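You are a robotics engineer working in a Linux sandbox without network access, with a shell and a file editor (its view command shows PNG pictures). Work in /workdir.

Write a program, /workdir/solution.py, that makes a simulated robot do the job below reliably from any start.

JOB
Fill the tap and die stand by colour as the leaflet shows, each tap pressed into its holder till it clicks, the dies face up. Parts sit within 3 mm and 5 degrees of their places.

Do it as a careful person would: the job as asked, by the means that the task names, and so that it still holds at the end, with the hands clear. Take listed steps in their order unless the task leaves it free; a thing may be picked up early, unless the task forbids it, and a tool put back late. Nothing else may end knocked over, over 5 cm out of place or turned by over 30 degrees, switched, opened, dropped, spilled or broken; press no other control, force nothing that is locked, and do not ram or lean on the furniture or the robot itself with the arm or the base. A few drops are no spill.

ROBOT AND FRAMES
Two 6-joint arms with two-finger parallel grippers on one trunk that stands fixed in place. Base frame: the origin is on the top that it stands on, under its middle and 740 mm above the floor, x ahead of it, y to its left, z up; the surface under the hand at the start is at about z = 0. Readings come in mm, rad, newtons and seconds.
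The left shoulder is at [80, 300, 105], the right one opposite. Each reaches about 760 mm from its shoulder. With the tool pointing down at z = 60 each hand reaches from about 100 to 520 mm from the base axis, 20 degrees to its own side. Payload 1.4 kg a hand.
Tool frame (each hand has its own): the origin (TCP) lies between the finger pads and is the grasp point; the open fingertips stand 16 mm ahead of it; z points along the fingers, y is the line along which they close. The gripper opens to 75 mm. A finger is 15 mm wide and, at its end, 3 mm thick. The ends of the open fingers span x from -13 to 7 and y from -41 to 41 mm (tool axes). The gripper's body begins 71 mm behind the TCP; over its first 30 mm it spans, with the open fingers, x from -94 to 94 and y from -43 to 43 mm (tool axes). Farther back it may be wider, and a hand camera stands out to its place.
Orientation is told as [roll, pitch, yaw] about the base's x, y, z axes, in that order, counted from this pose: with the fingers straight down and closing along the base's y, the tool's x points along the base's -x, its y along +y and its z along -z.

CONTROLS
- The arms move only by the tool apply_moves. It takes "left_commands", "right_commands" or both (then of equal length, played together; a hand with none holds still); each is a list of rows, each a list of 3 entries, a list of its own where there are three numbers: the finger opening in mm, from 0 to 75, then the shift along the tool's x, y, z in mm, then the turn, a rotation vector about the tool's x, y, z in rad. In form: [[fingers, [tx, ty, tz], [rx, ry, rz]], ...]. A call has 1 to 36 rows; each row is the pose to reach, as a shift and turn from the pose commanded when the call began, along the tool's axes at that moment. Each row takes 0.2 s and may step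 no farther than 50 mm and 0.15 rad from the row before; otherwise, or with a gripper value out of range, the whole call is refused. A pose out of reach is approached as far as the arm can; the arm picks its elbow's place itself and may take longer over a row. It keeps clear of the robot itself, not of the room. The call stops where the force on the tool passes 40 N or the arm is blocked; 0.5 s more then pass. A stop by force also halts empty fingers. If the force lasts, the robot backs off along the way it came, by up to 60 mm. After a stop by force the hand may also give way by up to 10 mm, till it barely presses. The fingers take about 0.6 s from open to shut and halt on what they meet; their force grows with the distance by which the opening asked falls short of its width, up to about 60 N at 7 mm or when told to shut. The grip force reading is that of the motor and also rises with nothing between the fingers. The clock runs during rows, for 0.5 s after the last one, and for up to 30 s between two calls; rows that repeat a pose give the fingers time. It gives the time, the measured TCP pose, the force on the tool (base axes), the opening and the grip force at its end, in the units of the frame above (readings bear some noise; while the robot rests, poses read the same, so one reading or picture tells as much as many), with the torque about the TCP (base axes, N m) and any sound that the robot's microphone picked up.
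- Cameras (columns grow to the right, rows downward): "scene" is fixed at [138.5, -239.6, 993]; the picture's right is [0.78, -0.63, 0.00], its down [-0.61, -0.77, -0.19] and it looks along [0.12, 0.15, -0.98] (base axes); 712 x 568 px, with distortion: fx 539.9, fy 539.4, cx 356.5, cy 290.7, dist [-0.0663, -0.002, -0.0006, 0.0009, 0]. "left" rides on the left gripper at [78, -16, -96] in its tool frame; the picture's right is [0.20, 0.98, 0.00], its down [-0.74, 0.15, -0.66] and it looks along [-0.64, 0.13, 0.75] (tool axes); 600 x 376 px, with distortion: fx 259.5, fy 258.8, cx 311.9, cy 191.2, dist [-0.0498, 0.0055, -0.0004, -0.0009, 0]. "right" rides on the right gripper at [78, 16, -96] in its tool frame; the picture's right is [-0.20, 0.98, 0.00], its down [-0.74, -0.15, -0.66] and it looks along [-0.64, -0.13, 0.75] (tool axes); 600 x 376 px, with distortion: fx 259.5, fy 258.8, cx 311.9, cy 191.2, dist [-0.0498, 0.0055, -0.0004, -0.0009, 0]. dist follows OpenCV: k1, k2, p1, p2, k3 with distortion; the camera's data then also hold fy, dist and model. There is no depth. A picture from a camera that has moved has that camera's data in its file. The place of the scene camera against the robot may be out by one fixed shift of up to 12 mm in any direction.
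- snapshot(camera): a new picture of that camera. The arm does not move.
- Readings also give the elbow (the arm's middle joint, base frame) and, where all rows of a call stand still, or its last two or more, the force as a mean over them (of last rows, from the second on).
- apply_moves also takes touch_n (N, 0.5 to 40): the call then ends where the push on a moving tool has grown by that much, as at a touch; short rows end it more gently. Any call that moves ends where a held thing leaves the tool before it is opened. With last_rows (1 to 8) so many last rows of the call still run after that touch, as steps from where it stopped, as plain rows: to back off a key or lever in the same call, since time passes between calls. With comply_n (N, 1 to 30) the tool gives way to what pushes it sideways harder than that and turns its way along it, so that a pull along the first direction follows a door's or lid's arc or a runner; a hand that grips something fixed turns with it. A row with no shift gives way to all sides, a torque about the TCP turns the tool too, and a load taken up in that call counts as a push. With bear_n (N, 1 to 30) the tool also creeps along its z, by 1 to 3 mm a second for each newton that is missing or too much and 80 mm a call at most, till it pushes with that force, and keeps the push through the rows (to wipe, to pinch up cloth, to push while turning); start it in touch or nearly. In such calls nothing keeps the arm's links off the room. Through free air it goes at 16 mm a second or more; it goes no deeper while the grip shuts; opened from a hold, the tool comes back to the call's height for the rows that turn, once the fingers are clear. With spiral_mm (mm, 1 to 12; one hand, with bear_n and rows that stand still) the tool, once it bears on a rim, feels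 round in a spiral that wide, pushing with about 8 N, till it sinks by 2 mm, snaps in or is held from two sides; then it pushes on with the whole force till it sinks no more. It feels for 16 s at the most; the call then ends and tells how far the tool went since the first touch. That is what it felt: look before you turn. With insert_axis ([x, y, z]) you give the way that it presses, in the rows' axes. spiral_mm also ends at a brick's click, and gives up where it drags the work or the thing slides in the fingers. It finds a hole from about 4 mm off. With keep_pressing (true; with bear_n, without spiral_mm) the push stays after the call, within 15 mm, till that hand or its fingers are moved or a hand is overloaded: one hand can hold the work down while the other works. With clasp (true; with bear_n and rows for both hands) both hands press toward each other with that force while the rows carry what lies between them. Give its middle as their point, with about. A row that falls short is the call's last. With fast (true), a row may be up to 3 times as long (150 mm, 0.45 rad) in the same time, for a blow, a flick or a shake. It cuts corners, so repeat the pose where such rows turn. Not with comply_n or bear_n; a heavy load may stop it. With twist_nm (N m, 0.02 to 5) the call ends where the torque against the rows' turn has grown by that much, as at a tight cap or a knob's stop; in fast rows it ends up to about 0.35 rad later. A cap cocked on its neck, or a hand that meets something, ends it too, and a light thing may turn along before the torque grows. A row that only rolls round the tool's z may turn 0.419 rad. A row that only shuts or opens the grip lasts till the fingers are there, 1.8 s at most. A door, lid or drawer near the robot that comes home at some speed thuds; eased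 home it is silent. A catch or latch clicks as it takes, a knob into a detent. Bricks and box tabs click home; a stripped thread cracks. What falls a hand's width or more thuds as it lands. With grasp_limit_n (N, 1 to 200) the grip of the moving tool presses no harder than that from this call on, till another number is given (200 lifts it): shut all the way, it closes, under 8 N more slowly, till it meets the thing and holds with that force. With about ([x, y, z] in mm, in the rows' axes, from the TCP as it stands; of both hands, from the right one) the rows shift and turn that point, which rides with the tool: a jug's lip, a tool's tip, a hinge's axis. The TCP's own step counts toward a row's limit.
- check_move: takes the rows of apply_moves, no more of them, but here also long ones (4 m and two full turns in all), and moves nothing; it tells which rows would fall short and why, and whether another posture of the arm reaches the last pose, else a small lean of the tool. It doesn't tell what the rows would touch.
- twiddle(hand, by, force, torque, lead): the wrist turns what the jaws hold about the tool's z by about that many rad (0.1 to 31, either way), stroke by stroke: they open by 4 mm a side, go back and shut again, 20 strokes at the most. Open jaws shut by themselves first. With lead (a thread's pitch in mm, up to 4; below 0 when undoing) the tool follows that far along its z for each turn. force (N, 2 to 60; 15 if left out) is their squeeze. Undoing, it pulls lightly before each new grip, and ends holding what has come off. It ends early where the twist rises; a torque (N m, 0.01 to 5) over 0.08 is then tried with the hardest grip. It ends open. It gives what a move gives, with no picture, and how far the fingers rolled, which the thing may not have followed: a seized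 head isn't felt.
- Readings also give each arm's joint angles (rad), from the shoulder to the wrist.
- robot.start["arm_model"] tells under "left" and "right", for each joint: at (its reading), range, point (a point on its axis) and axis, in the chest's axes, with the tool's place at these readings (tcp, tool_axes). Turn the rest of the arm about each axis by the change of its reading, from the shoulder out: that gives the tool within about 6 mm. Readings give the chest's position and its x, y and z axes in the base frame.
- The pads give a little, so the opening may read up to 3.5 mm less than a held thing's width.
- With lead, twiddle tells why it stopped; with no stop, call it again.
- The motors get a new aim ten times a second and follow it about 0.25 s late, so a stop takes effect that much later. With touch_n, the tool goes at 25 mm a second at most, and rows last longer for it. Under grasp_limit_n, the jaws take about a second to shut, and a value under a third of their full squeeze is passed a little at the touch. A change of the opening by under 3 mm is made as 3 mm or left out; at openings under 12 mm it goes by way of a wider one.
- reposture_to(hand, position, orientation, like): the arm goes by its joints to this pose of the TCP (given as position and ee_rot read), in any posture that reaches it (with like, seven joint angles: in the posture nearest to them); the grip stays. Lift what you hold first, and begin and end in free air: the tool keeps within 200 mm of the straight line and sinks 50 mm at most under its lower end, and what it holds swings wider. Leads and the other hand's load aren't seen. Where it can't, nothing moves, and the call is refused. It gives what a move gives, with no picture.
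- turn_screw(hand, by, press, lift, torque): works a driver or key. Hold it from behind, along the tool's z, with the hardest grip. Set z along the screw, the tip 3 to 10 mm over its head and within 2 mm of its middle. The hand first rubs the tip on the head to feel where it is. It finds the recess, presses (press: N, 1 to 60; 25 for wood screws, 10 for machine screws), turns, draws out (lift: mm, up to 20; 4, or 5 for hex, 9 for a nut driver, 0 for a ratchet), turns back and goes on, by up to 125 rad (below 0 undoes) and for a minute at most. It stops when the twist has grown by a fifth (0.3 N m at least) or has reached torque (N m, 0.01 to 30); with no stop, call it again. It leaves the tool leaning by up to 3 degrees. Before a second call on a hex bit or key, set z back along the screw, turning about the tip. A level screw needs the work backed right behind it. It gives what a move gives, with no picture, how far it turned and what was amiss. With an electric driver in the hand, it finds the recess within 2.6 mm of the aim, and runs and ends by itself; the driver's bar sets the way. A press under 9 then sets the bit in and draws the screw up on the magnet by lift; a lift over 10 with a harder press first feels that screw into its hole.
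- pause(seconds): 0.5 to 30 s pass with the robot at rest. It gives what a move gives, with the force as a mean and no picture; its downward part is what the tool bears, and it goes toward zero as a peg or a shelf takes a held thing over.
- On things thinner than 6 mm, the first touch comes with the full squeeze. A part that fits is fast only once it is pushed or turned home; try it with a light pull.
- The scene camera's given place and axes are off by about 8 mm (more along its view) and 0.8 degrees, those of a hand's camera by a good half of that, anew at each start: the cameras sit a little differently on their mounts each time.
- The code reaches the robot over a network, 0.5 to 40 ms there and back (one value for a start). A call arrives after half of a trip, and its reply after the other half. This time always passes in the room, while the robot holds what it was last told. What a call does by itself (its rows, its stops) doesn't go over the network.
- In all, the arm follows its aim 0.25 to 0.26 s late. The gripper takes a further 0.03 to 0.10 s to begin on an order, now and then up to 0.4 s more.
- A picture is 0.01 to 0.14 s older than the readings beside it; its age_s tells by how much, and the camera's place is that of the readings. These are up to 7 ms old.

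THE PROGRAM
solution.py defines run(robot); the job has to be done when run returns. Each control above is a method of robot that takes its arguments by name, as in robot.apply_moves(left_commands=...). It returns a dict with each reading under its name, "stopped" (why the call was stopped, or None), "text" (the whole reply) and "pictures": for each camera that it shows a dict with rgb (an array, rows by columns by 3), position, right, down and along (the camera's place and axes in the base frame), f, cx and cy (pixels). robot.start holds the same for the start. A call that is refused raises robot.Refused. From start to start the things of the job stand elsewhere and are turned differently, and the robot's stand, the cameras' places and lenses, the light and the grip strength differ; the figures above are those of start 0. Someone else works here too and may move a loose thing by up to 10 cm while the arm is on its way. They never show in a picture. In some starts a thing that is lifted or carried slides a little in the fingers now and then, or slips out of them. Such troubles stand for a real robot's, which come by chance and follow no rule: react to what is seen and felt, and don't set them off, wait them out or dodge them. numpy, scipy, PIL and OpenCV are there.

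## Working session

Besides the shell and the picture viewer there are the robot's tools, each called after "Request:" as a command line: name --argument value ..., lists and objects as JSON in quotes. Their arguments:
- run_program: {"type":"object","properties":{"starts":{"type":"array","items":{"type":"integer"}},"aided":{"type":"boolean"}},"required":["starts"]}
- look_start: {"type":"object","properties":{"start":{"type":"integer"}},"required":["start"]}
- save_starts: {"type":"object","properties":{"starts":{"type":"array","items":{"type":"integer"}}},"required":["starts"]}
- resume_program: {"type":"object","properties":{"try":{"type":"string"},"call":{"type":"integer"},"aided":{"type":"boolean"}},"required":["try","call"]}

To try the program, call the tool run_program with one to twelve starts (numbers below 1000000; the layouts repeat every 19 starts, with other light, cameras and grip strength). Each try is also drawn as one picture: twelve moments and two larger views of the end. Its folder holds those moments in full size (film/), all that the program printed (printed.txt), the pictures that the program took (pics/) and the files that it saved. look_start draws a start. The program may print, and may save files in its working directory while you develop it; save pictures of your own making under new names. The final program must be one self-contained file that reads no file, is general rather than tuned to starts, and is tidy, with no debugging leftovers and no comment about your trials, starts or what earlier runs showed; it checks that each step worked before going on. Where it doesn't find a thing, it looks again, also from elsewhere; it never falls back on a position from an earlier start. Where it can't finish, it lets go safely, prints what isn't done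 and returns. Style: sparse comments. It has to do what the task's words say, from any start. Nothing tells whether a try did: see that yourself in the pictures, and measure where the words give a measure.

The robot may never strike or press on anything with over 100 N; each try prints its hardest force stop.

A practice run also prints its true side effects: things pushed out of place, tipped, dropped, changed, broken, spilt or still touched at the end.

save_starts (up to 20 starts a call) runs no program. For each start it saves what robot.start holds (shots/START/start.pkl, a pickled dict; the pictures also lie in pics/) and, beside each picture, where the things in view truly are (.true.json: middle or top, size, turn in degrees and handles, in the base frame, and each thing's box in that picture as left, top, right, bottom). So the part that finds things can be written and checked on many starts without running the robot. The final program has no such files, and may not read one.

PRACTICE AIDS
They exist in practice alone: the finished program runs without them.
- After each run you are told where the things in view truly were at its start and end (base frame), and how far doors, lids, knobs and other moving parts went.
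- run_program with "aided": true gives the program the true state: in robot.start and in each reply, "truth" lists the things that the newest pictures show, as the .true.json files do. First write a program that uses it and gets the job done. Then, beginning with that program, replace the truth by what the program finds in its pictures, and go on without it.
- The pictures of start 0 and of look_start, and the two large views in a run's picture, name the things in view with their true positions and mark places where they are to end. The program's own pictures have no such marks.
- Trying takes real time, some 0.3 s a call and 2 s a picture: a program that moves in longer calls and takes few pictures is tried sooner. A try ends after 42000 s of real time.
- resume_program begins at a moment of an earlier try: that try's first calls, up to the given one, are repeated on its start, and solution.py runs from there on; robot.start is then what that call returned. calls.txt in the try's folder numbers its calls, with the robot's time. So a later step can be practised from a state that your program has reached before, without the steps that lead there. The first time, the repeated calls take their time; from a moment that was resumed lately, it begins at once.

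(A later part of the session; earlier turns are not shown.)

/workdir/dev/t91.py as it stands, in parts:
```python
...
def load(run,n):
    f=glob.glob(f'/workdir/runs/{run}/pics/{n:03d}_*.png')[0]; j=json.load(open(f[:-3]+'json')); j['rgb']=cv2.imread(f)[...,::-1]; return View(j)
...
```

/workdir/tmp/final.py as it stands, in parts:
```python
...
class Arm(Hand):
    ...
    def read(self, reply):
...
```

```bash
cd /workdir && grep -H "TEST\|SNAG\|Traceback\|Error" runs/052_start50*/notes.txt | cut -c1-200
```

```text
runs/052_start503/notes.txt:  67 SNAG the arm met something
runs/052_start503/notes.txt: 259 TEST release red holder [432.5  -3.   18.9] -144
runs/052_start503/notes.txt: 286 TEST red holder right (yaw 55 tilt 30) 78.4 [135.  120.   18.9] CRAMPED 30 lean 0 skew 20
runs/052_start503/notes.txt: 311 TEST laid [135.1  95.   18.9]
runs/052_start503/notes.txt: 316 TEST free again
runs/052_start503/notes.txt: 316 TEST release red holder [ 268.3 -184.7   18.9] 118
runs/052_start503/notes.txt: 339 TEST free again
runs/052_start503/notes.txt: 446 SNAG the arm was stopped
runs/052_start503/notes.txt: 546 TEST no tight lie
runs/052_start503/notes.txt: 628 TEST release green tap [479.3  48.    8.1] 94
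runs/052_start503/notes.txt: 631 SNAG the part is not where it was
runs/052_start504/notes.txt: 191 TEST release red holder [ 265.6 -292.6   18.9] 118
runs/052_start504/notes.txt: 215 TEST free again
runs/052_start504/notes.txt: 215 TEST release red holder [ 449.7 -265.3   18.9] 127
runs/052_start504/notes.txt: 237 TEST free again
runs/052_start504/notes.txt: 385 TEST release yellow tap [232.4 -31.6   5.8] 129
runs/052_start504/notes.txt: 388 SNAG the part is not where it was
runs/052_start504/notes.txt: 530 TEST release blue tap [ 273.2 -144.1   10. ] -90
runs/052_start504/notes.txt: 532 SNAG the part is not where it was
```

```bash
cd /workdir && cat dev/q.sh; sh dev/q.sh 052_start504 383 400; echo ....; sh dev/q.sh 052_start504 528 545; echo ....; sh dev/q.sh 052_start503 626 650; echo ...; sh dev/q.sh 052_start503 60 72; echo ...;  sh dev/q.sh 052_start503 435 455
```

```text
#!/bin/sh
# run from to
awk -v a=${2:-0} -v b=${3:-99999} '$1>=a && $1<=b' /workdir/runs/$1/notes.txt | grep -v "pulse\|seated?\| stand \|witness\|press\|sink\|lower\|  holder\|ERR\| miss \|locate" | sed 's/  */ /g; s/np.float64//g; s/array//g' | cut -c1-120
 384 TRUE blue tap holder [407.0, -304.0, 29.0] tilt 0 [6.0, 52.0]
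 385 TEST release yellow tap [232.4 -31.6 5.8] 129
 388 spot 0.64 14 [-4.7 -5. -0. ]
 388 SNAG the part is not where it was
 396 found [394.1 2.1 49. ] 0
 396 TRUE yellow ringed tap [402.0, 6.0, 49.0] tilt 0 [5.0, 93.0]
 396 yellow tap right (yaw 30 tilt 20) 3.5 [ 397.3 -102.5 28. ] None
 399 spot 0.71 26 [ 0.1 0.1 -0.2]
....
 529 TRUE green ringed tap [407.0, -232.0, 84.0] tilt 0 [28.0, 140.0]
 530 TEST release blue tap [ 273.2 -144.1 10. ] -90
 532 spot 0.27 6 [ 7.9 17.4 -0. ]
 532 SNAG the part is not where it was
 541 found [328.9 3.1 59. ] 0
 541 TRUE blue ringed tap [337.0, 7.0, 64.0] tilt 0 [5.0, 123.0]
 541 blue tap right (yaw 48 tilt 20) 2.7 [ 396.4 -306.6 28. ] None
 544 spot 0.77 25 [ 0. 0. -0.1]
....
 627 TRUE red ringed tap [407.0, -115.0, 77.0] tilt 0 [28.0, 126.0]
 628 TEST release green tap [479.3 48. 8.1] 94
 631 spot 0.5 11 [0.8 4.5 0. ]
 631 SNAG the part is not where it was
 639 found [440.7 50.6 61. ] 0
 639 TRUE green ringed tap [435.0, 66.0, 61.0] tilt 0 [5.0, 117.0]
 639 green tap right (yaw 42 tilt 27) 5.9 [ 401.2 -195.9 28. ] None
 642 spot 0.7 25 [ 0. 0.1 -0.2]
 644 spot 0.78 29 [ 0. -0.2 -0.2]
 644 at grasp [ 3.3 5.1 -14.6]
...
 63 TRUE yellow banded die [347.0, -50.0, 27.0] tilt 0 [22.0, 33.0]
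 64 red die right (yaw 95 tilt 20) 10.8 [ 344.4 -126.3 22. ] None
 67 SNAG the arm met something
 67 TRUE red banded die [388.0, 130.0, 7.0] tilt 0 [0.0, 14.0]
 69 red die left (yaw -40 tilt 36) 13.9 [ 165. -105. 0.] None
 72 spot 0.97 66 [-0.5 -0. 0.4]
...
 436 blue holder right (yaw 60 tilt 10) 1.7 [ 397.7 -267.7 6. ] None
 438 spot 0.9 84 [ 0.1 0.1 -0.3]
 440 spot 0.96 86 [-0.3 0.1 -0.1]
 440 at grasp [ 0.8 1.7 -14.2]
 442 spot 0.92 81 [-0.1 -0.2 -0. ]
 442 at grasp [-0.5 -0.3 0.4]
 443 gap 37.2 52.7
 444 in hand 0.87 43 [-0.2 -0.3 0. ] [ 2.1 -1.7 -0.5]
 446 REMARK stopped in row 6 (right hand): the held thing left the tool; the commanded pose is now the measured one ['st
 446 SNAG the arm was stopped
 455 found [281.5 6.2 22.4] 180
 455 blue holder left (yaw -84 tilt 0) 58.5 [90. 75. 45.4] None
```

```bash
cd /workdir && awk '$1>=62 && $1<=69' runs/052_start503/notes.txt | cut -c1-260; sed -n 64,70p runs/052_start503/calls.txt | cut -c1-220; grep -n "met something" -B25 -A8 src/*.py | sed 's/^src\/[a-z_]*.py[-:]//' | head -90
```

```text
  63   TRUE yellow banded die [347.0, -50.0, 27.0] tilt 0 [22.0, 33.0]
  64   seated? yellow die 0.93 53 0.88 0.3 0.3
  64 red die right (yaw 95 tilt 20) 10.8 [ 344.4 -126.3   22. ] None
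  67 SNAG the arm met something
  67   TRUE red banded die [388.0, 130.0, 7.0] tilt 0 [0.0, 14.0]
  69 red die left (yaw -40 tilt 36) 13.9 [ 165. -105.    0.] None
64 113.7 s snapshot
65 125.7 s apply_moves
66 133.2 s apply_moves
67 134.7 s apply_moves
68 142.5 s check_move
69 142.6 s check_move
70 149.5 s apply_moves
175-            try:
176-                self.read(self.robot.apply_moves(**self.commands(poses[i:i + 37], self.opening)))
177-            except self.robot.Refused:
178-                raise Snag("the move was refused")
179-            if self.reply["stopped"] or "out of reach" in self.reply["text"]:
180-                self.aim, self.doubt = self.q + self.sag(self.q), np.ones(6)
181-                raise Snag("the arm was stopped")
182-        self.aim = aims[-1]
183-        if self.load and self.gap < 3:
184-            raise Snag("the part slipped out")
185-
186-    def follow(self, path, free=True):
187-        """Leads the joints along a path of readings; in free air, what they then lack corrects the leads."""
188-        last = turn = self.q
189-        way, rub, aims = np.zeros(6), np.zeros(6), []
190-        for q in path:
191-            moving, sign = np.abs(q - last) > 3e-4, np.sign(q - last)
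192-            turn = np.where(moving & (sign * way < 0), last, turn)
193-            way, rub = np.where(moving, sign, way), np.where(moving, sign * self.stick, rub)
194-            last = np.where(moving, q, last)
195-            aims.append(last + rub + self.sag(q))
196-        self.send(aims + aims[-1:])
197-        if free and np.abs(self.q - last).max() > 0.05 + 0.03 * self.doubt.max():
198-            self.send(aims[:-6:-1])
199-            self.doubt = np.ones(6)
200:            raise Snag("the arm met something")
201-        moved = (self.q - turn) * way > 4e-3
202-        self.way = np.where(moved, way, self.way)
203-        if free:
204-            surplus = (self.aim - self.q - self.sag(self.q) - way * self.stick) * moved
205-            self.aim = self.aim - (0.3 + 0.55 * self.doubt) * surplus
206-            self.stick = np.clip(self.stick + 0.1 * np.clip(surplus * way, -0.01, 0.01), 0.5 * self.FRICTION, 1.7 * self.FRICTION)
207-            self.doubt = np.where(moved, 0.55 * self.doubt, self.doubt)
208-
```

```bash
cd /workdir && cat dev/t98.py; cat dev/rec.py | head -60; python3 - <<'E'
import pickle, numpy as np
np.set_printoptions(precision=3, suppress=True, linewidth=200)
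L=pickle.load(open('runs/052_start503/log.pkl','rb'))
print(type(L), len(L))
log = L['log'] if isinstance(L,dict) else L
for i in range(62,69):
    n,a,r=log[i][:3]
    print(i+1,n,{k:(np.array(v) if not isinstance(v,(str,type(None))) else v) for k,v in r.items() if k in('right_position','right_joint angles','right_force','stopped','right_elbow','left_position','left_elbow')})
    print('   ', r.get('text','')[:300].replace('\n',' | '))
E
```

```text
exec(open('/workdir/dev/lib.py').read())
run=sys.argv[1]; log=pickle.load(open(f'/workdir/runs/{run}/log.pkl','rb')); ims=[]
for n in map(int,sys.argv[2:]):
    p=list(log[n][2]['pictures'].items())[0]; im=np.ascontiguousarray(p[1]['rgb'][::-1,::-1]) if p[0]!='scene' else cv2.resize(p[1]['rgb'],(600,376))
    cv2.putText(im,'%d %s'%(n,p[0]),(5,20),0,0.7,(255,255,0),2); ims.append(cv2.resize(im,None,fx=0.7,fy=0.7,interpolation=cv2.INTER_AREA))
save('a.png',grid(ims,3))


import pickle, time, traceback
np.set_printoptions(precision=1, suppress=True, linewidth=200)
class Recorder:
    def __init__(s, robot):
        s.robot, s.start, s.Refused, s.log = robot, robot.start, robot.Refused, [('start', {}, robot.start)]
    def __getattr__(s, name):
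        def call(**kw):
            r = getattr(s.robot, name)(**kw); s.log.append((name, kw, r)); return r
        return call
    def dump(s):
        pickle.dump(s.log, open('log.pkl', 'wb'))
REC = None; SHOWN = []; NOTES = []; T0 = time.time()
def say(*a):
    NOTES.append('%4d ' % (len(REC.log) - 1 if REC else 0) + ' '.join(str(round(x, 2) if isinstance(x, float) else x) for x in a))
def describe(G):
    return '(yaw %d tilt %d)' % (np.degrees(np.arctan2(-G[0, 1], G[1, 1])), round(np.degrees(np.arctan2(-G[2, 0], -G[2, 2]))))
def truth(shape):
    c, k = shape.name.split(); name = c + {'die': ' banded die', 'holder': ' tap holder', 'tap': ' ringed tap'}[k]
    for t in REC.log[-1][2].get('truth') or []:
        if t['name'] == name: say('  TRUE', name, t['centre'], 'tilt', t['tilt'], t['foot_top_z'])
def remark(r):
    ex = [l for l in r.get('text', '').split('\n') if not l.startswith(('left_', 'right_', 'chest', 'clock', 'head')) and 'joints allow' not in l and l.strip()]
    if REC and len(REC.log) > 1 and (ex or r.get('stopped')): say('REMARK', r.get('stopped'), ex)
def compare(shape, T, rim):
    tr = {t['name']: t for t in REC.log[-1][2].get('truth') or []}
    c, k = shape.name.split()
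    if k == 'tap' and c + ' ringed tap' in tr and c + ' tap holder' in tr:
        say('  ERR', np.array(tr[c + ' ringed tap']['centre']) - tr[c + ' tap holder']['centre'] - UP * 23 - (at(T, UP * shape.height / 2) - rim))
    name = c + {'die': ' banded die', 'holder': ' tap holder'}.get(k, '')
    if name in tr: say('  ERR', np.array(tr[name]['centre']) - at(T, UP * shape.height / 2), 'rim', rim)
def show(view, items, tag):
    SHOWN.append((len(REC.log) - 1, tag, view.T.copy(), [(s.name, T.copy()) for s, T in items]))
def finish():
    REC.dump(); pickle.dump(SHOWN, open('shown.pkl', 'wb')); open('notes.txt', 'w').write('\n'.join(NOTES) + '\n')
    print('real time %.0f' % (time.time() - T0))
class _P(pickle.Pickler):
    def persistent_id(s, o):
        if isinstance(o, type) and globals().get(o.__name__) is o and o.__module__ == Job.__module__: return o.__name__
        if type(o).__name__ in ('Recorder', 'Dropper') or getattr(o, '__name__', '') == 'watched': return 'REC'
class _U(pickle.Unpickler):
    def persistent_load(s, n): return globals()[n]
def save_state(job, folder='.'):
    job.bench.views = None; field, job.bench.ground.field = job.bench.ground.field, None
    _P(open('%s/state_%d.pkl' % (folder, len(REC.log) - 1), 'wb')).dump(job)
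    job.bench.ground.field = field
def load_state(path):
    job = _U(open(path, 'rb')).load()
    for a in job.bench.arms: a.came_by = a.q[None]
    for s in job.bench.shapes: s.__init__(s.colour)
    job.__dict__.setdefault('fallen', set())
    job.troubles = {}; job.__dict__.pop('travel', None)
    return job
<class 'list'> 686
63 apply_moves {'stopped': None, 'left_position': array([346.7, -33.3,  44.6]), 'left_elbow': array([201.2, 142. , 286.8]), 'right_position': array([ 262.3, -307.4,  184.6]), 'right_force': array([2. , 0.2, 1.5]), 'right_joint angles': array([-0.068, -0.262,  0.   ,  1.798,  1.393,  1.541,  0.035]), 'right_elbow': array([  12. , -297.1,  360. ])}
    clock: 112.2 | left_position: [346.7, -33.3, 44.6] | left_ee_rot: [-0.03, -0.078, -0.775] | left_force: [0.6, -1.1, 0.2] | left_mean force: [0.07, -0.12, 0.35] | left_wrist_torque: [0.02, 0.03, 0.05] | left_finger_gap: 47.6 | left_gripper_force: 0.0 | left_joint angles: [0.845, 0.813, 0.0, 0.995, 1.253, 1.546, 0.07
64 apply_moves {'stopped': None, 'left_position': array([343.4, -26.3,  77.6]), 'left_elbow': array([201.9, 141.9, 286.2]), 'right_position': array([ 262.3, -307.4,  184.5]), 'right_force': array([1.1, 0.5, 0.7]), 'right_joint angles': array([-0.07 , -0.262,  0.   ,  1.798,  1.393,  1.541,  0.035]), 'right_elbow': array([  12. , -297.1,  360. ])}
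    clock: 113.7 | left_position: [343.4, -26.3, 77.6] | left_ee_rot: [-0.03, -0.058, -0.773] | left_force: [-0.4, 0.2, -1.8] | left_wrist_torque: [-0.02, -0.04, 0.04] | left_finger_gap: 47.6 | left_gripper_force: 0.1 | left_joint angles: [0.84, 0.813, 0.0, 0.864, 1.405, 1.545, 0.066] | left_elbow: [201.9, 141.9, 286.2
65 snapshot {'stopped': None}
    taken
66 apply_moves {'stopped': None, 'left_position': array([234.6, 317.6, 182.3]), 'left_elbow': array([ 16.9, 294. , 361.1]), 'right_position': array([ 262. , -307.5,  184.2]), 'right_force': array([0.2, 0.3, 0.2]), 'right_joint angles': array([-0.07 , -0.262,  0.   ,  1.799,  1.393,  1.541,  0.035]), 'right_elbow': array([  12. , -297.1,  360. ])}
    clock: 125.7 | left_position: [234.6, 317.6, 182.3] | left_ee_rot: [-0.021, -0.075, 0.211] | left_force: [2.3, -0.2, 1.7] | left_wrist_torque: [-0.05, -0.06, -0.04] | left_finger_gap: 47.6 | left_gripper_force: 0.0 | left_joint angles: [-0.133, -0.243, 0.0, 1.798, 1.51, 1.557, 0.079] | left_elbow: [16.9, 294.0, 361
67 apply_moves {'stopped': None, 'left_position': array([233.9, 317.8, 182. ]), 'left_elbow': array([ 16.9, 294. , 361.1]), 'right_position': array([392.8, 117.1,  72. ]), 'right_force': array([-1.8, -2.5, -0.8]), 'right_joint angles': array([ 0.864,  1.089,  0.   ,  0.375,  1.372,  1.283, -0.764]), 'right_elbow': array([ 225.1, -107.1,  227. ])}
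    clock: 133.2 | left_position: [233.9, 317.8, 182.0] | left_ee_rot: [-0.019, -0.073, 0.213] | left_force: [1.4, 0.2, 0.5] | left_wrist_torque: [0.0, -0.08, -0.05] | left_finger_gap: 47.6 | left_gripper_force: 0.1 | left_joint angles: [-0.134, -0.243, 0.0, 1.799, 1.511, 1.557, 0.079] | left_elbow: [16.9, 294.0, 361.1
68 apply_moves {'stopped': None, 'left_position': array([233.8, 317.8, 181.9]), 'left_elbow': array([ 16.9, 294. , 361.1]), 'right_position': array([395.9, 106.3, 118.1]), 'right_force': array([2.3, 3.2, 2.5]), 'right_joint angles': array([ 0.846,  0.937,  0.   ,  0.494,  1.332,  1.288, -0.759]), 'right_elbow': array([ 214. , -125.8,  261. ])}
    clock: 134.7 | left_position: [233.8, 317.8, 181.9] | left_ee_rot: [-0.019, -0.073, 0.213] | left_force: [1.8, 0.4, 1.2] | left_wrist_torque: [-0.04, -0.01, 0.0] | left_finger_gap: 47.6 | left_gripper_force: 0.1 | left_joint angles: [-0.134, -0.244, 0.0, 1.799, 1.511, 1.559, 0.079] | left_elbow: [16.9, 294.0, 361.1
69 check_move {'stopped': None}
    left hand would fall short: row 10, 11, 12 (row 10: the arm would meet the other arm; short by 14.0 mm and 0.052 rad; no clear posture reaches the last pose from here; it does with the tool turned by [-0.192, 0.122, -0.14] rad about the base axes)
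```

```bash
cd /workdir && export OMP_NUM_THREADS=1 OPENBLAS_NUM_THREADS=1 && python3 dev/final.py && cp tmp/final.py solution.py && cp tmp/final.py tmp/final_v12.py && rm -rf tmp/src_v12 && cp -r src tmp/src_v12 && grep -n "#D\|say(\|open(\|pickle" solution.py; python3 -c "import ast;ast.parse(open('solution.py').read())"
```

```text
undefined set()
unused defs []
unused imports []
unused attrs set()
unused const RED
unused const BLUE
unused local likeness {'T', 'view'}
unused local bite {'T', 'tilt'}
unused local bite {'tilt'}
unused local outline {'eye'}
lines 2311 longest [130, 130, 130, 131, 131, 131, 131, 132, 132, 134, 135, 136] over 140: 0
```

Request:
run_program --starts '[467,468,470,471,473,474,475,478,479,480,481,482]'

```text
start 467: the program ran to its end; ended at 690 s after 454 calls; force stops 0; side effects: none; picture: runs/053_start467/film.png
truly, at the start (base frame, mm): yellow tap holder middle [254.0, -361.0, 23.0], turned -48.0 degrees; yellow banded die middle [582.0, 79.0, 6.0], turned -24.0 degrees; red tap holder middle [480.0, -307.0, 23.0], turned -113.0 degrees; red banded die middle [302.0, 73.0, 7.0], turned -90.0 degrees; green tap holder middle [343.0, -440.0, 23.0], turned -101.0 degrees; green banded die middle [491.0, 96.0, 9.0], turned -64.0 degrees; blue tap holder middle [488.0, -433.0, 23.0], turned 98.0 degrees; blue banded die middle [155.0, 47.0, 11.0], turned 101.0 degrees; yellow ringed tap middle [402.0, 6.0, 49.0], turned -90.0 degrees; red ringed tap middle [272.0, 6.0, 54.0], turned -90.0 degrees; green ringed tap middle [467.0, 6.0, 61.0], turned -90.0 degrees; blue ringed tap middle [337.0, 6.0, 64.0], turned -90.0 degrees; knurled nut middle [357.0, 338.0, 86.0], turned -90.0 degrees; chaser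 middle [381.0, 359.0, 45.0], turned -45.0 degrees; pipe guide middle [357.0, 383.0, 77.0], turned -90.0 degrees; die head cover middle [357.0, 383.0, 71.0], turned -90.0 degrees
truly, at the end (base frame, mm): yellow tap holder middle [407.0, -100.0, 29.0], turned -36.0 degrees; yellow banded die middle [582.0, 79.0, 6.0], turned -24.0 degrees; red tap holder middle [407.0, -164.0, 29.0], turned -90.0 degrees; red banded die middle [347.0, -165.0, 29.0], turned -157.0 degrees; green tap holder middle [407.0, -232.0, 29.0], turned 124.0 degrees; green banded die middle [347.0, -232.0, 31.0], turned 142.0 degrees; blue tap holder middle [407.0, -303.0, 29.0], turned 177.0 degrees; blue banded die middle [347.0, -304.0, 33.0], turned -22.0 degrees; yellow ringed tap middle [407.0, -100.0, 72.0], turned -90.0 degrees; red ringed tap middle [407.0, -164.0, 77.0], turned -148.0 degrees; green ringed tap middle [407.0, -232.0, 84.0], turned -114.0 degrees; blue ringed tap middle [407.0, -303.0, 87.0], turned -138.0 degrees; pipe guide middle [357.0, 383.0, 77.0], turned -90.0 degrees; die head cover middle [357.0, 383.0, 71.0], turned -90.0 degrees; chaser middle [381.0, 359.0, 45.0], turned -45.0 degrees; chaser middle [381.0, 407.0, 45.0], turned 45.0 degrees
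Not done: yellow die

start 468: the program ran to its end; ended at 552 s after 399 calls; force stops 0; side effects: none; picture: runs/053_start468/film.png
truly, at the start (base frame, mm): yellow tap holder middle [221.0, -611.0, 23.0], turned 133.0 degrees; yellow banded die middle [528.0, -105.0, 6.0], turned -128.0 degrees; red tap holder middle [484.0, -591.0, 23.0], turned 113.0 degrees; red banded die middle [286.0, -110.0, 7.0], turned 42.0 degrees; green tap holder middle [125.0, -453.0, 23.0], turned -135.0 degrees; green banded die middle [404.0, -111.0, 9.0], turned -94.0 degrees; blue tap holder middle [347.0, -615.0, 23.0], turned 85.0 degrees; blue banded die middle [149.0, -135.0, 11.0], turned -131.0 degrees; yellow ringed tap middle [400.0, -197.0, 49.0], turned -92.0 degrees; red ringed tap middle [270.0, -192.0, 54.0], turned -92.0 degrees; green ringed tap middle [465.0, -199.0, 61.0], turned -92.0 degrees; blue ringed tap middle [335.0, -194.0, 64.0], turned -92.0 degrees; knurled nut middle [357.0, 228.0, 86.0], turned -90.0 degrees; pipe guide middle [357.0, 183.0, 77.0], turned -90.0 degrees; die head cover middle [357.0, 183.0, 71.0], turned -90.0 degrees; draining block middle [368.0, -196.0, 14.0], turned -92.0 degrees
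truly, at the end (base frame, mm): yellow tap holder middle [407.0, -300.0, 29.0], turned 92.0 degrees; yellow banded die middle [347.0, -300.0, 27.0], turned 60.0 degrees; red tap holder middle [407.0, -365.0, 29.0], turned -175.0 degrees; red banded die middle [347.0, -365.0, 29.0], turned -24.0 degrees; green tap holder middle [407.0, -432.0, 29.0], turned -73.0 degrees; green banded die middle [347.0, -432.0, 31.0], turned -137.0 degrees; blue tap holder middle [407.0, -504.0, 29.0], turned 54.0 degrees; blue banded die middle [347.0, -503.0, 33.0], turned 127.0 degrees; yellow ringed tap middle [407.0, -300.0, 72.0], turned -145.0 degrees; red ringed tap middle [407.0, -365.0, 77.0], turned -107.0 degrees; green ringed tap middle [407.0, -432.0, 84.0], turned -129.0 degrees; blue ringed tap middle [407.0, -504.0, 87.0], turned -146.0 degrees; pipe guide middle [357.0, 183.0, 77.0], turned -90.0 degrees; die head cover middle [357.0, 183.0, 71.0], turned -90.0 degrees; knurled nut middle [357.0, 138.0, 86.0], turned -90.0 degrees; draining block middle [368.0, -195.0, 14.0], turned -92.0 degrees
All dies, holders and taps are in place.

start 470: the program ran to its end; ended at 634 s after 458 calls; force stops 0; side effects: none; picture: runs/053_start470/film.png
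truly, at the start (base frame, mm): yellow tap holder middle [428.0, -390.0, 23.0], turned -25.0 degrees; yellow banded die middle [496.0, 104.0, 6.0], turned -132.0 degrees; red tap holder middle [513.0, -453.0, 23.0], turned -42.0 degrees; red banded die middle [230.0, 89.0, 7.0], turned -36.0 degrees; green tap holder middle [238.0, -251.0, 23.0], turned -147.0 degrees; green banded die middle [430.0, 82.0, 9.0], turned -103.0 degrees; blue tap holder middle [265.0, -404.0, 23.0], turned 118.0 degrees; blue banded die middle [108.0, 27.0, 11.0], turned -20.0 degrees; yellow ringed tap middle [437.0, 9.0, 49.0], turned -89.0 degrees; red ringed tap middle [307.0, 7.0, 54.0], turned -89.0 degrees; green ringed tap middle [502.0, 9.0, 61.0], turned -89.0 degrees; blue ringed tap middle [372.0, 8.0, 64.0], turned -89.0 degrees; knurled nut middle [357.0, 338.0, 86.0], turned -90.0 degrees; pipe guide middle [357.0, 383.0, 77.0], turned -90.0 degrees; die head cover middle [357.0, 383.0, 71.0], turned -90.0 degrees; chaser middle [381.0, 407.0, 45.0], turned 45.0 degrees
truly, at the end (base frame, mm): yellow tap holder middle [407.0, -100.0, 29.0], turned 31.0 degrees; yellow banded die middle [347.0, -100.0, 27.0], turned 162.0 degrees; red tap holder middle [407.0, -165.0, 29.0], turned 80.0 degrees; red banded die middle [347.0, -165.0, 29.0], turned -77.0 degrees; green tap holder middle [407.0, -232.0, 29.0], turned -127.0 degrees; green banded die middle [347.0, -232.0, 31.0], turned -148.0 degrees; blue tap holder middle [407.0, -304.0, 29.0], turned 123.0 degrees; blue banded die middle [347.0, -304.0, 33.0], turned -41.0 degrees; yellow ringed tap middle [407.0, -100.0, 72.0], turned -86.0 degrees; red ringed tap middle [407.0, -165.0, 77.0], turned -144.0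 degrees; green ringed tap middle [407.0, -232.0, 84.0], turned -113.0 degrees; blue ringed tap middle [407.0, -304.0, 87.0], turned -136.0 degrees; knurled nut middle [357.0, 338.0, 86.0], turned -90.0 degrees; pipe guide middle [357.0, 383.0, 77.0], turned -90.0 degrees; die head cover middle [357.0, 383.0, 71.0], turned -90.0 degrees; scrap tray middle [357.0, 211.0, 15.0], turned -90.0 degrees
All dies, holders and taps are in place.

start 471: the program ran to its end; ended at 666 s after 472 calls; force stops 0; side effects: none; picture: runs/053_start471/film.png
truly, at the start (base frame, mm): yellow tap holder middle [163.0, -246.0, 23.0], turned -96.0 degrees; yellow banded die middle [466.0, 190.0, 6.0], turned 85.0 degrees; red tap holder middle [437.0, -343.0, 23.0], turned 8.0 degrees; red banded die middle [280.0, 145.0, 7.0], turned -102.0 degrees; green tap holder middle [279.0, -352.0, 23.0], turned -157.0 degrees; green banded die middle [383.0, 155.0, 9.0], turned -84.0 degrees; blue tap holder middle [431.0, -265.0, 23.0], turned -86.0 degrees; blue banded die middle [44.0, 110.0, 11.0], turned 98.0 degrees; yellow ringed tap middle [323.0, 63.0, 49.0], turned -94.0 degrees; red ringed tap middle [193.0, 72.0, 54.0], turned -94.0 degrees; green ringed tap middle [388.0, 59.0, 61.0], turned -94.0 degrees; blue ringed tap middle [258.0, 68.0, 64.0], turned -94.0 degrees; knurled nut middle [307.0, 388.0, 86.0], turned -90.0 degrees; scrap tray middle [307.0, 261.0, 15.0], turned -90.0 degrees; chaser middle [331.0, 409.0, 45.0], turned -45.0 degrees; die head cover middle [307.0, 433.0, 71.0], turned -90.0 degrees
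truly, at the end (base frame, mm): yellow tap holder middle [357.0, -50.0, 29.0], turned -138.0 degrees; yellow banded die middle [297.0, -50.0, 27.0], turned -156.0 degrees; red tap holder middle [357.0, -115.0, 29.0], turned -12.0 degrees; red banded die middle [297.0, -115.0, 29.0], turned -163.0 degrees; green tap holder middle [357.0, -182.0, 29.0], turned -179.0 degrees; green banded die middle [297.0, -182.0, 31.0], turned -168.0 degrees; blue tap holder middle [357.0, -254.0, 29.0], turned 169.0 degrees; blue banded die middle [296.0, -254.0, 33.0], turned 98.0 degrees; yellow ringed tap middle [357.0, -50.0, 72.0], turned -133.0 degrees; red ringed tap middle [357.0, -115.0, 77.0], turned -133.0 degrees; green ringed tap middle [357.0, -182.0, 84.0], turned -122.0 degrees; blue ringed tap middle [357.0, -254.0, 87.0], turned -147.0 degrees; knurled nut middle [307.0, 388.0, 86.0], turned -90.0 degrees; scrap tray middle [307.0, 261.0, 15.0], turned -90.0 degrees; draining block middle [291.0, 66.0, 14.0], turned -94.0 degrees; die head leaflet middle [616.0, 378.0, 133.0], turned -90.0 degrees
All dies, holders and taps are in place.

start 473: the program ran to its end; ended at 2668 s after 1160 calls; force stops 0; side effects: none; picture: runs/053_start473/film.png
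truly, at the start (base frame, mm): yellow tap holder middle [344.0, -419.0, 23.0], turned -1.0 degrees; yellow banded die middle [663.0, 6.0, 6.0], turned -27.0 degrees; red tap holder middle [493.0, -341.0, 23.0], turned 150.0 degrees; red banded die middle [346.0, 85.0, 7.0], turned -70.0 degrees; green tap holder middle [207.0, -247.0, 23.0], turned 82.0 degrees; green banded die middle [540.0, 35.0, 9.0], turned -71.0 degrees; blue tap holder middle [486.0, -436.0, 23.0], turned 61.0 degrees; blue banded die middle [154.0, 183.0, 11.0], turned 77.0 degrees; yellow ringed tap middle [321.0, 1.0, 49.0], turned -83.0 degrees; red ringed tap middle [192.0, -16.0, 54.0], turned -83.0 degrees; green ringed tap middle [385.0, 9.0, 61.0], turned -83.0 degrees; blue ringed tap middle [256.0, -8.0, 64.0], turned -83.0 degrees; knurled nut middle [357.0, 338.0, 86.0], turned -90.0 degrees; pipe guide middle [357.0, 383.0, 77.0], turned -90.0 degrees; die head cover middle [357.0, 383.0, 71.0], turned -90.0 degrees; chaser middle [381.0, 407.0, 45.0], turned 45.0 degrees
truly, at the end (base frame, mm): yellow tap holder middle [407.0, -100.0, 29.0], turned 28.0 degrees; yellow banded die middle [652.0, 89.0, 6.0], turned -34.0 degrees; red tap holder middle [407.0, -165.0, 29.0], turned -177.0 degrees; red banded die middle [347.0, -165.0, 29.0], turned -62.0 degrees; green tap holder middle [407.0, -232.0, 29.0], turned 72.0 degrees; green banded die middle [347.0, -232.0, 31.0], turned -153.0 degrees; blue tap holder middle [407.0, -304.0, 29.0], turned 43.0 degrees; blue banded die middle [347.0, -304.0, 33.0], turned -15.0 degrees; yellow ringed tap middle [407.0, -100.0, 72.0], turned -89.0 degrees; red ringed tap middle [407.0, -165.0, 77.0], turned -153.0 degrees;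 green ringed tap middle [407.0, -232.0, 84.0], turned -112.0 degrees; blue ringed tap middle [407.0, -304.0, 87.0], turned -140.0 degrees; knurled nut middle [357.0, 338.0, 86.0], turned -90.0 degrees; pipe guide middle [357.0, 383.0, 77.0], turned -90.0 degrees; die head cover middle [357.0, 383.0, 71.0], turned -90.0 degrees; scrap tray middle [358.0, 226.0, 15.0], turned -96.0 degrees
Not done: yellow die (the part is not where it was)

start 474: the program ran to its end; ended at 670 s after 487 calls; force stops 0; side effects: none; picture: runs/053_start474/film.png
truly, at the start (base frame, mm): yellow tap holder middle [468.0, -377.0, 23.0], turned -54.0 degrees; yellow banded die middle [569.0, 30.0, 6.0], turned -23.0 degrees; red tap holder middle [526.0, -246.0, 23.0], turned -111.0 degrees; red banded die middle [333.0, 94.0, 7.0], turned -91.0 degrees; green tap holder middle [210.0, -144.0, 23.0], turned 149.0 degrees; green banded die middle [432.0, 94.0, 9.0], turned 100.0 degrees; blue tap holder middle [380.0, -418.0, 23.0], turned -110.0 degrees; blue banded die middle [230.0, 126.0, 11.0], turned 152.0 degrees; yellow ringed tap middle [361.0, 13.0, 49.0], turned -83.0 degrees; red ringed tap middle [232.0, -4.0, 54.0], turned -83.0 degrees; green ringed tap middle [426.0, 21.0, 61.0], turned -83.0 degrees; blue ringed tap middle [297.0, 4.0, 64.0], turned -83.0 degrees; knurled nut middle [357.0, 338.0, 86.0], turned -90.0 degrees; chaser middle [381.0, 359.0, 45.0], turned -45.0 degrees; pipe guide middle [357.0, 383.0, 77.0], turned -90.0 degrees; die head cover middle [357.0, 383.0, 71.0], turned -90.0 degrees
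truly, at the end (base frame, mm): yellow tap holder middle [407.0, -100.0, 29.0], turned 12.0 degrees; yellow banded die middle [347.0, -100.0, 27.0], turned -98.0 degrees; red tap holder middle [407.0, -165.0, 29.0], turned -70.0 degrees; red banded die middle [347.0, -165.0, 29.0], turned -61.0 degrees; green tap holder middle [407.0, -232.0, 29.0], turned 78.0 degrees; green banded die middle [347.0, -232.0, 31.0], turned -13.0 degrees; blue tap holder middle [407.0, -304.0, 29.0], turned -106.0 degrees; blue banded die middle [347.0, -304.0, 33.0], turned 46.0 degrees; yellow ringed tap middle [407.0, -100.0, 72.0], turned -87.0 degrees; red ringed tap middle [407.0, -165.0, 77.0], turned -148.0 degrees; green ringed tap middle [407.0, -232.0, 84.0], turned -112.0 degrees; blue ringed tap middle [407.0, -304.0, 87.0], turned -136.0 degrees; pipe guide middle [357.0, 383.0, 77.0], turned -90.0 degrees; die head cover middle [357.0, 383.0, 71.0], turned -90.0 degrees; knurled nut middle [357.0, 428.0, 86.0], turned -90.0 degrees; chaser middle [381.0, 359.0, 45.0], turned -45.0 degrees
All dies, holders and taps are in place.

start 475: the program ran to its end; ended at 955 s after 612 calls; force stops 0; side effects: none; picture: runs/053_start475/film.png
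truly, at the start (base frame, mm): yellow tap holder middle [290.0, -361.0, 23.0], turned 132.0 degrees; yellow banded die middle [612.0, 63.0, 6.0], turned -15.0 degrees; red tap holder middle [514.0, -192.0, 23.0], turned -66.0 degrees; red banded die middle [226.0, 153.0, 7.0], turned -102.0 degrees; green tap holder middle [177.0, -210.0, 23.0], turned 175.0 degrees; green banded die middle [418.0, 154.0, 9.0], turned 21.0 degrees; blue tap holder middle [508.0, -326.0, 23.0], turned -82.0 degrees; blue banded die middle [186.0, 59.0, 11.0], turned -77.0 degrees; yellow ringed tap middle [393.0, 54.0, 49.0], turned -82.0 degrees; red ringed tap middle [264.0, 36.0, 54.0], turned -82.0 degrees; green ringed tap middle [457.0, 63.0, 61.0], turned -82.0 degrees; blue ringed tap middle [329.0, 45.0, 64.0], turned -82.0 degrees; knurled nut middle [357.0, 388.0, 86.0], turned -90.0 degrees; scrap tray middle [357.0, 261.0, 15.0], turned -90.0 degrees; chaser middle [333.0, 409.0, 45.0], turned -135.0 degrees; pipe guide middle [357.0, 433.0, 77.0], turned -90.0 degrees
truly, at the end (base frame, mm): yellow tap holder middle [407.0, -51.0, 29.0], turned 159.0 degrees; yellow banded die middle [347.0, -50.0, 27.0], turned -74.0 degrees; red tap holder middle [407.0, -115.0, 29.0], turned -27.0 degrees; red banded die middle [347.0, -115.0, 29.0], turned -127.0 degrees; green tap holder middle [407.0, -182.0, 29.0], turned 142.0 degrees; green banded die middle [347.0, -182.0, 31.0], turned -134.0 degrees; blue tap holder middle [407.0, -254.0, 29.0], turned -72.0 degrees; blue banded die middle [347.0, -254.0, 33.0], turned 162.0 degrees; yellow ringed tap middle [407.0, -51.0, 72.0], turned -81.0 degrees; red ringed tap middle [407.0, -115.0, 77.0], turned -77.0 degrees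; green ringed tap middle [407.0, -182.0, 84.0], turned -105.0 degrees; blue ringed tap middle [407.0, -254.0, 87.0], turned -126.0 degrees; knurled nut middle [357.0, 388.0, 86.0], turned -90.0 degrees; chaser middle [333.0, 409.0, 45.0], turned -135.0 degrees; pipe guide middle [357.0, 433.0, 77.0], turned -90.0 degrees; die head cover middle [357.0, 433.0, 71.0], turned -90.0 degrees
All dies, holders and taps are in place.

start 478: the program ran to its end; ended at 634 s after 457 calls; force stops 0; side effects: none; picture: runs/053_start478/film.png
truly, at the start (base frame, mm): yellow tap holder middle [211.0, -413.0, 23.0], turned -51.0 degrees; yellow banded die middle [512.0, 96.0, 6.0], turned -19.0 degrees; red tap holder middle [483.0, -348.0, 23.0], turned 45.0 degrees; red banded die middle [242.0, 71.0, 7.0], turned 180.0 degrees; green banded die middle [366.0, 77.0, 9.0], turned 39.0 degrees; blue tap holder middle [349.0, -415.0, 23.0], turned -140.0 degrees; blue banded die middle [212.0, 182.0, 11.0], turned -172.0 degrees; yellow ringed tap middle [402.0, 6.0, 49.0], turned -90.0 degrees; red ringed tap middle [272.0, 6.0, 54.0], turned -90.0 degrees; green ringed tap middle [467.0, 6.0, 61.0], turned -90.0 degrees; blue ringed tap middle [337.0, 6.0, 64.0], turned -90.0 degrees; knurled nut middle [357.0, 338.0, 86.0], turned -90.0 degrees; pipe guide middle [357.0, 383.0, 77.0], turned -90.0 degrees; die head cover middle [357.0, 383.0, 71.0], turned -90.0 degrees; chaser middle [381.0, 407.0, 45.0], turned 45.0 degrees; scrap tray middle [357.0, 211.0, 15.0], turned -90.0 degrees
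truly, at the end (base frame, mm): yellow tap holder middle [407.0, -100.0, 29.0], turned -116.0 degrees; yellow banded die middle [347.0, -100.0, 27.0], turned -14.0 degrees; red tap holder middle [407.0, -165.0, 29.0], turned 18.0 degrees; red banded die middle [347.0, -165.0, 29.0], turned 130.0 degrees; green tap holder middle [407.0, -232.0, 29.0], turned 153.0 degrees; green banded die middle [347.0, -232.0, 31.0], turned 62.0 degrees; blue tap holder middle [407.0, -304.0, 29.0], turned -167.0 degrees; blue banded die middle [347.0, -304.0, 33.0], turned 81.0 degrees; yellow ringed tap middle [407.0, -100.0, 72.0], turned -91.0 degrees; red ringed tap middle [407.0, -165.0, 77.0], turned -153.0 degrees; green ringed tap middle [407.0, -232.0, 84.0], turned -115.0 degrees; blue ringed tap middle [407.0, -304.0, 87.0], turned -139.0 degrees; knurled nut middle [357.0, 338.0, 86.0], turned -90.0 degrees; pipe guide middle [357.0, 383.0, 77.0], turned -90.0 degrees; die head cover middle [357.0, 383.0, 71.0], turned -90.0 degrees; scrap tray middle [357.0, 211.0, 15.0], turned -90.0 degrees
All dies, holders and taps are in place.

start 479: the program ran to its end; ended at 762 s after 544 calls; force stops 1, the hardest at 40 N; side effects: none; picture: runs/053_start479/film.png
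truly, at the start (base frame, mm): yellow tap holder middle [348.0, -346.0, 23.0], turned 85.0 degrees; yellow banded die middle [475.0, 206.0, 6.0], turned -50.0 degrees; red tap holder middle [584.0, -370.0, 23.0], turned 114.0 degrees; red banded die middle [252.0, 82.0, 7.0], turned -82.0 degrees; green tap holder middle [192.0, -276.0, 23.0], turned -133.0 degrees; green banded die middle [419.0, 140.0, 9.0], turned -90.0 degrees; blue tap holder middle [275.0, -386.0, 23.0], turned -150.0 degrees; blue banded die middle [175.0, -10.0, 11.0], turned -58.0 degrees; yellow ringed tap middle [448.0, 65.0, 49.0], turned -94.0 degrees; red ringed tap middle [318.0, 74.0, 54.0], turned -94.0 degrees; green ringed tap middle [513.0, 61.0, 61.0], turned -94.0 degrees; blue ringed tap middle [383.0, 70.0, 64.0], turned -94.0 degrees; knurled nut middle [357.0, 388.0, 86.0], turned -90.0 degrees; scrap tray middle [357.0, 261.0, 15.0], turned -90.0 degrees; chaser middle [381.0, 409.0, 45.0], turned -45.0 degrees; chaser middle [333.0, 409.0, 45.0], turned -135.0 degrees
truly, at the end (base frame, mm): yellow tap holder middle [407.0, -50.0, 29.0], turned 112.0 degrees; yellow banded die middle [347.0, -50.0, 27.0], turned -99.0 degrees; red tap holder middle [407.0, -115.0, 29.0], turned 159.0 degrees; red banded die middle [347.0, -115.0, 29.0], turned 177.0 degrees; green tap holder middle [407.0, -182.0, 29.0], turned -136.0 degrees; green banded die middle [347.0, -182.0, 31.0], turned -54.0 degrees; blue tap holder middle [407.0, -254.0, 29.0], turned -83.0 degrees; blue banded die middle [347.0, -254.0, 33.0], turned -119.0 degrees; yellow ringed tap middle [407.0, -50.0, 72.0], turned -108.0 degrees; red ringed tap middle [407.0, -115.0, 77.0], turned -133.0 degrees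; green ringed tap middle [407.0, -182.0, 84.0], turned -140.0 degrees; blue ringed tap middle [407.0, -254.0, 87.0], turned -138.0 degrees; knurled nut middle [357.0, 388.0, 86.0], turned -90.0 degrees; pipe guide middle [357.0, 433.0, 77.0], turned -90.0 degrees; die head cover middle [357.0, 433.0, 71.0], turned -90.0 degrees; chaser middle [381.0, 409.0, 45.0], turned -45.0 degrees
All dies, holders and taps are in place.

start 480: the program ran to its end; ended at 666 s after 481 calls; force stops 0; side effects: none; picture: runs/053_start480/film.png
truly, at the start (base frame, mm): yellow tap holder middle [261.0, -342.0, 23.0], turned -32.0 degrees; yellow banded die middle [344.0, 129.0, 6.0], turned 179.0 degrees; red tap holder middle [534.0, -350.0, 23.0], turned -96.0 degrees; red banded die middle [242.0, 164.0, 7.0], turned -47.0 degrees; green tap holder middle [204.0, -206.0, 23.0], turned -134.0 degrees; green banded die middle [443.0, 147.0, 9.0], turned -93.0 degrees; blue tap holder middle [449.0, -358.0, 23.0], turned 75.0 degrees; blue banded die middle [126.0, 177.0, 11.0], turned -51.0 degrees; yellow ringed tap middle [400.0, 66.0, 49.0], turned -91.0 degrees; red ringed tap middle [270.0, 68.0, 54.0], turned -91.0 degrees; green ringed tap middle [465.0, 65.0, 61.0], turned -91.0 degrees; blue ringed tap middle [335.0, 67.0, 64.0], turned -91.0 degrees; knurled nut middle [357.0, 388.0, 86.0], turned -90.0 degrees; scrap tray middle [357.0, 261.0, 15.0], turned -90.0 degrees; chaser middle [333.0, 409.0, 45.0], turned -135.0 degrees; pipe guide middle [357.0, 433.0, 77.0], turned -90.0 degrees
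truly, at the end (base frame, mm): yellow tap holder middle [407.0, -50.0, 29.0], turned -20.0 degrees; yellow banded die middle [347.0, -50.0, 27.0], turned 0.0 degrees; red tap holder middle [407.0, -115.0, 29.0], turned -49.0 degrees; red banded die middle [347.0, -115.0, 29.0], turned -88.0 degrees; green tap holder middle [407.0, -182.0, 29.0], turned -173.0 degrees; green banded die middle [347.0, -182.0, 31.0], turned -174.0 degrees; blue tap holder middle [407.0, -254.0, 29.0], turned 79.0 degrees; blue banded die middle [347.0, -254.0, 33.0], turned -135.0 degrees; yellow ringed tap middle [407.0, -50.0, 72.0], turned -79.0 degrees; red ringed tap middle [407.0, -115.0, 77.0], turned -135.0 degrees; green ringed tap middle [407.0, -182.0, 84.0], turned -114.0 degrees; blue ringed tap middle [407.0, -254.0, 87.0], turned -138.0 degrees; scrap tray middle [357.0, 261.0, 15.0], turned -90.0 degrees; draining block middle [368.0, 67.0, 14.0], turned -91.0 degrees; die head leaflet middle [666.0, 378.0, 133.0], turned -90.0 degrees
All dies, holders and taps are in place.

start 481: the program ran to its end; ended at 867 s after 548 calls; force stops 0; side effects: none; picture: runs/053_start481/film.png
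truly, at the start (base frame, mm): yellow tap holder middle [270.0, -623.0, 23.0], turned -120.0 degrees; yellow banded die middle [563.0, -126.0, 6.0], turned 24.0 degrees; red tap holder middle [454.0, -359.0, 23.0], turned 103.0 degrees; red banded die middle [320.0, -103.0, 7.0], turned -70.0 degrees; green tap holder middle [135.0, -540.0, 23.0], turned 107.0 degrees; green banded die middle [430.0, -126.0, 9.0], turned -165.0 degrees; blue tap holder middle [453.0, -603.0, 23.0], turned 71.0 degrees; blue banded die middle [173.0, -167.0, 11.0], turned 148.0 degrees; yellow ringed tap middle [402.0, -194.0, 49.0], turned -90.0 degrees; red ringed tap middle [272.0, -194.0, 54.0], turned -90.0 degrees; green ringed tap middle [467.0, -194.0, 61.0], turned -90.0 degrees; blue ringed tap middle [337.0, -194.0, 64.0], turned -90.0 degrees; knurled nut middle [357.0, 228.0, 86.0], turned -90.0 degrees; chaser middle [381.0, 207.0, 45.0], turned 45.0 degrees; pipe guide middle [357.0, 183.0, 77.0], turned -90.0 degrees; die head cover middle [357.0, 183.0, 71.0], turned -90.0 degrees
truly, at the end (base frame, mm): yellow tap holder middle [407.0, -300.0, 29.0], turned 140.0 degrees; yellow banded die middle [347.0, -300.0, 27.0], turned 54.0 degrees; red tap holder middle [407.0, -365.0, 29.0], turned 66.0 degrees; red banded die middle [347.0, -365.0, 29.0], turned -173.0 degrees; green tap holder middle [407.0, -432.0, 29.0], turned 147.0 degrees; green banded die middle [347.0, -432.0, 31.0], turned 171.0 degrees; blue tap holder middle [407.0, -504.0, 29.0], turned 139.0 degrees; blue banded die middle [347.0, -504.0, 33.0], turned 16.0 degrees; yellow ringed tap middle [407.0, -300.0, 72.0], turned -153.0 degrees; red ringed tap middle [407.0, -365.0, 77.0],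 turned -103.0 degrees; green ringed tap middle [407.0, -432.0, 84.0], turned -124.0 degrees; blue ringed tap middle [407.0, -504.0, 87.0], turned -144.0 degrees; planet pin middle [250.0, 385.0, 36.0], turned -90.0 degrees; knurled nut middle [357.0, 228.0, 86.0], turned -90.0 degrees; planet pin middle [250.0, 432.0, 36.0], turned -90.0 degrees; pipe guide middle [357.0, 183.0, 77.0], turned -90.0 degrees
All dies, holders and taps are in place.

start 482: the program ran to its end; ended at 757 s after 484 calls; force stops 0; side effects: none; picture: runs/053_start482/film.png
truly, at the start (base frame, mm): yellow tap holder middle [323.0, -386.0, 23.0], turned -74.0 degrees; yellow banded die middle [341.0, 188.0, 6.0], turned -76.0 degrees; red tap holder middle [399.0, -154.0, 23.0], turned 154.0 degrees; red banded die middle [267.0, 127.0, 7.0], turned 98.0 degrees; green tap holder middle [183.0, -362.0, 23.0], turned 143.0 degrees; green banded die middle [447.0, 117.0, 9.0], turned -125.0 degrees; blue tap holder middle [372.0, -238.0, 23.0], turned -161.0 degrees; blue banded die middle [8.0, 100.0, 11.0], turned 53.0 degrees; yellow ringed tap middle [302.0, 56.0, 49.0], turned -90.0 degrees; red ringed tap middle [172.0, 56.0, 54.0], turned -90.0 degrees; green ringed tap middle [367.0, 56.0, 61.0], turned -90.0 degrees; blue ringed tap middle [237.0, 56.0, 64.0], turned -90.0 degrees; knurled nut middle [257.0, 388.0, 86.0], turned -90.0 degrees; scrap tray middle [257.0, 261.0, 15.0], turned -90.0 degrees; die head leaflet middle [566.0, 378.0, 133.0], turned -90.0 degrees; tap set leaflet middle [566.0, -183.0, 133.0], turned -89.0 degrees
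truly, at the end (base frame, mm): yellow tap holder middle [307.0, -50.0, 29.0], turned -141.0 degrees; yellow banded die middle [247.0, -50.0, 27.0], turned -129.0 degrees; red tap holder middle [307.0, -115.0, 29.0], turned 133.0 degrees; red banded die middle [247.0, -115.0, 29.0], turned -95.0 degrees; green tap holder middle [307.0, -182.0, 29.0], turned 77.0 degrees; green banded die middle [247.0, -182.0, 31.0], turned -128.0 degrees; blue tap holder middle [307.0, -254.0, 29.0], turned -149.0 degrees; blue banded die middle [247.0, -254.0, 33.0], turned -43.0 degrees; yellow ringed tap middle [307.0, -50.0, 72.0], turned -108.0 degrees; red ringed tap middle [307.0, -115.0, 77.0], turned -138.0 degrees; green ringed tap middle [307.0, -182.0, 84.0], turned -113.0 degrees; blue ringed tap middle [307.0, -254.0, 87.0], turned -142.0 degrees; knurled nut middle [257.0, 388.0, 86.0], turned -90.0 degrees; pipe guide middle [257.0, 433.0, 77.0], turned -90.0 degrees; die head cover middle [257.0, 433.0, 71.0], turned -90.0 degrees; scrap tray middle [257.0, 261.0, 15.0], turned -90.0 degrees
All dies, holders and taps are in place.
```

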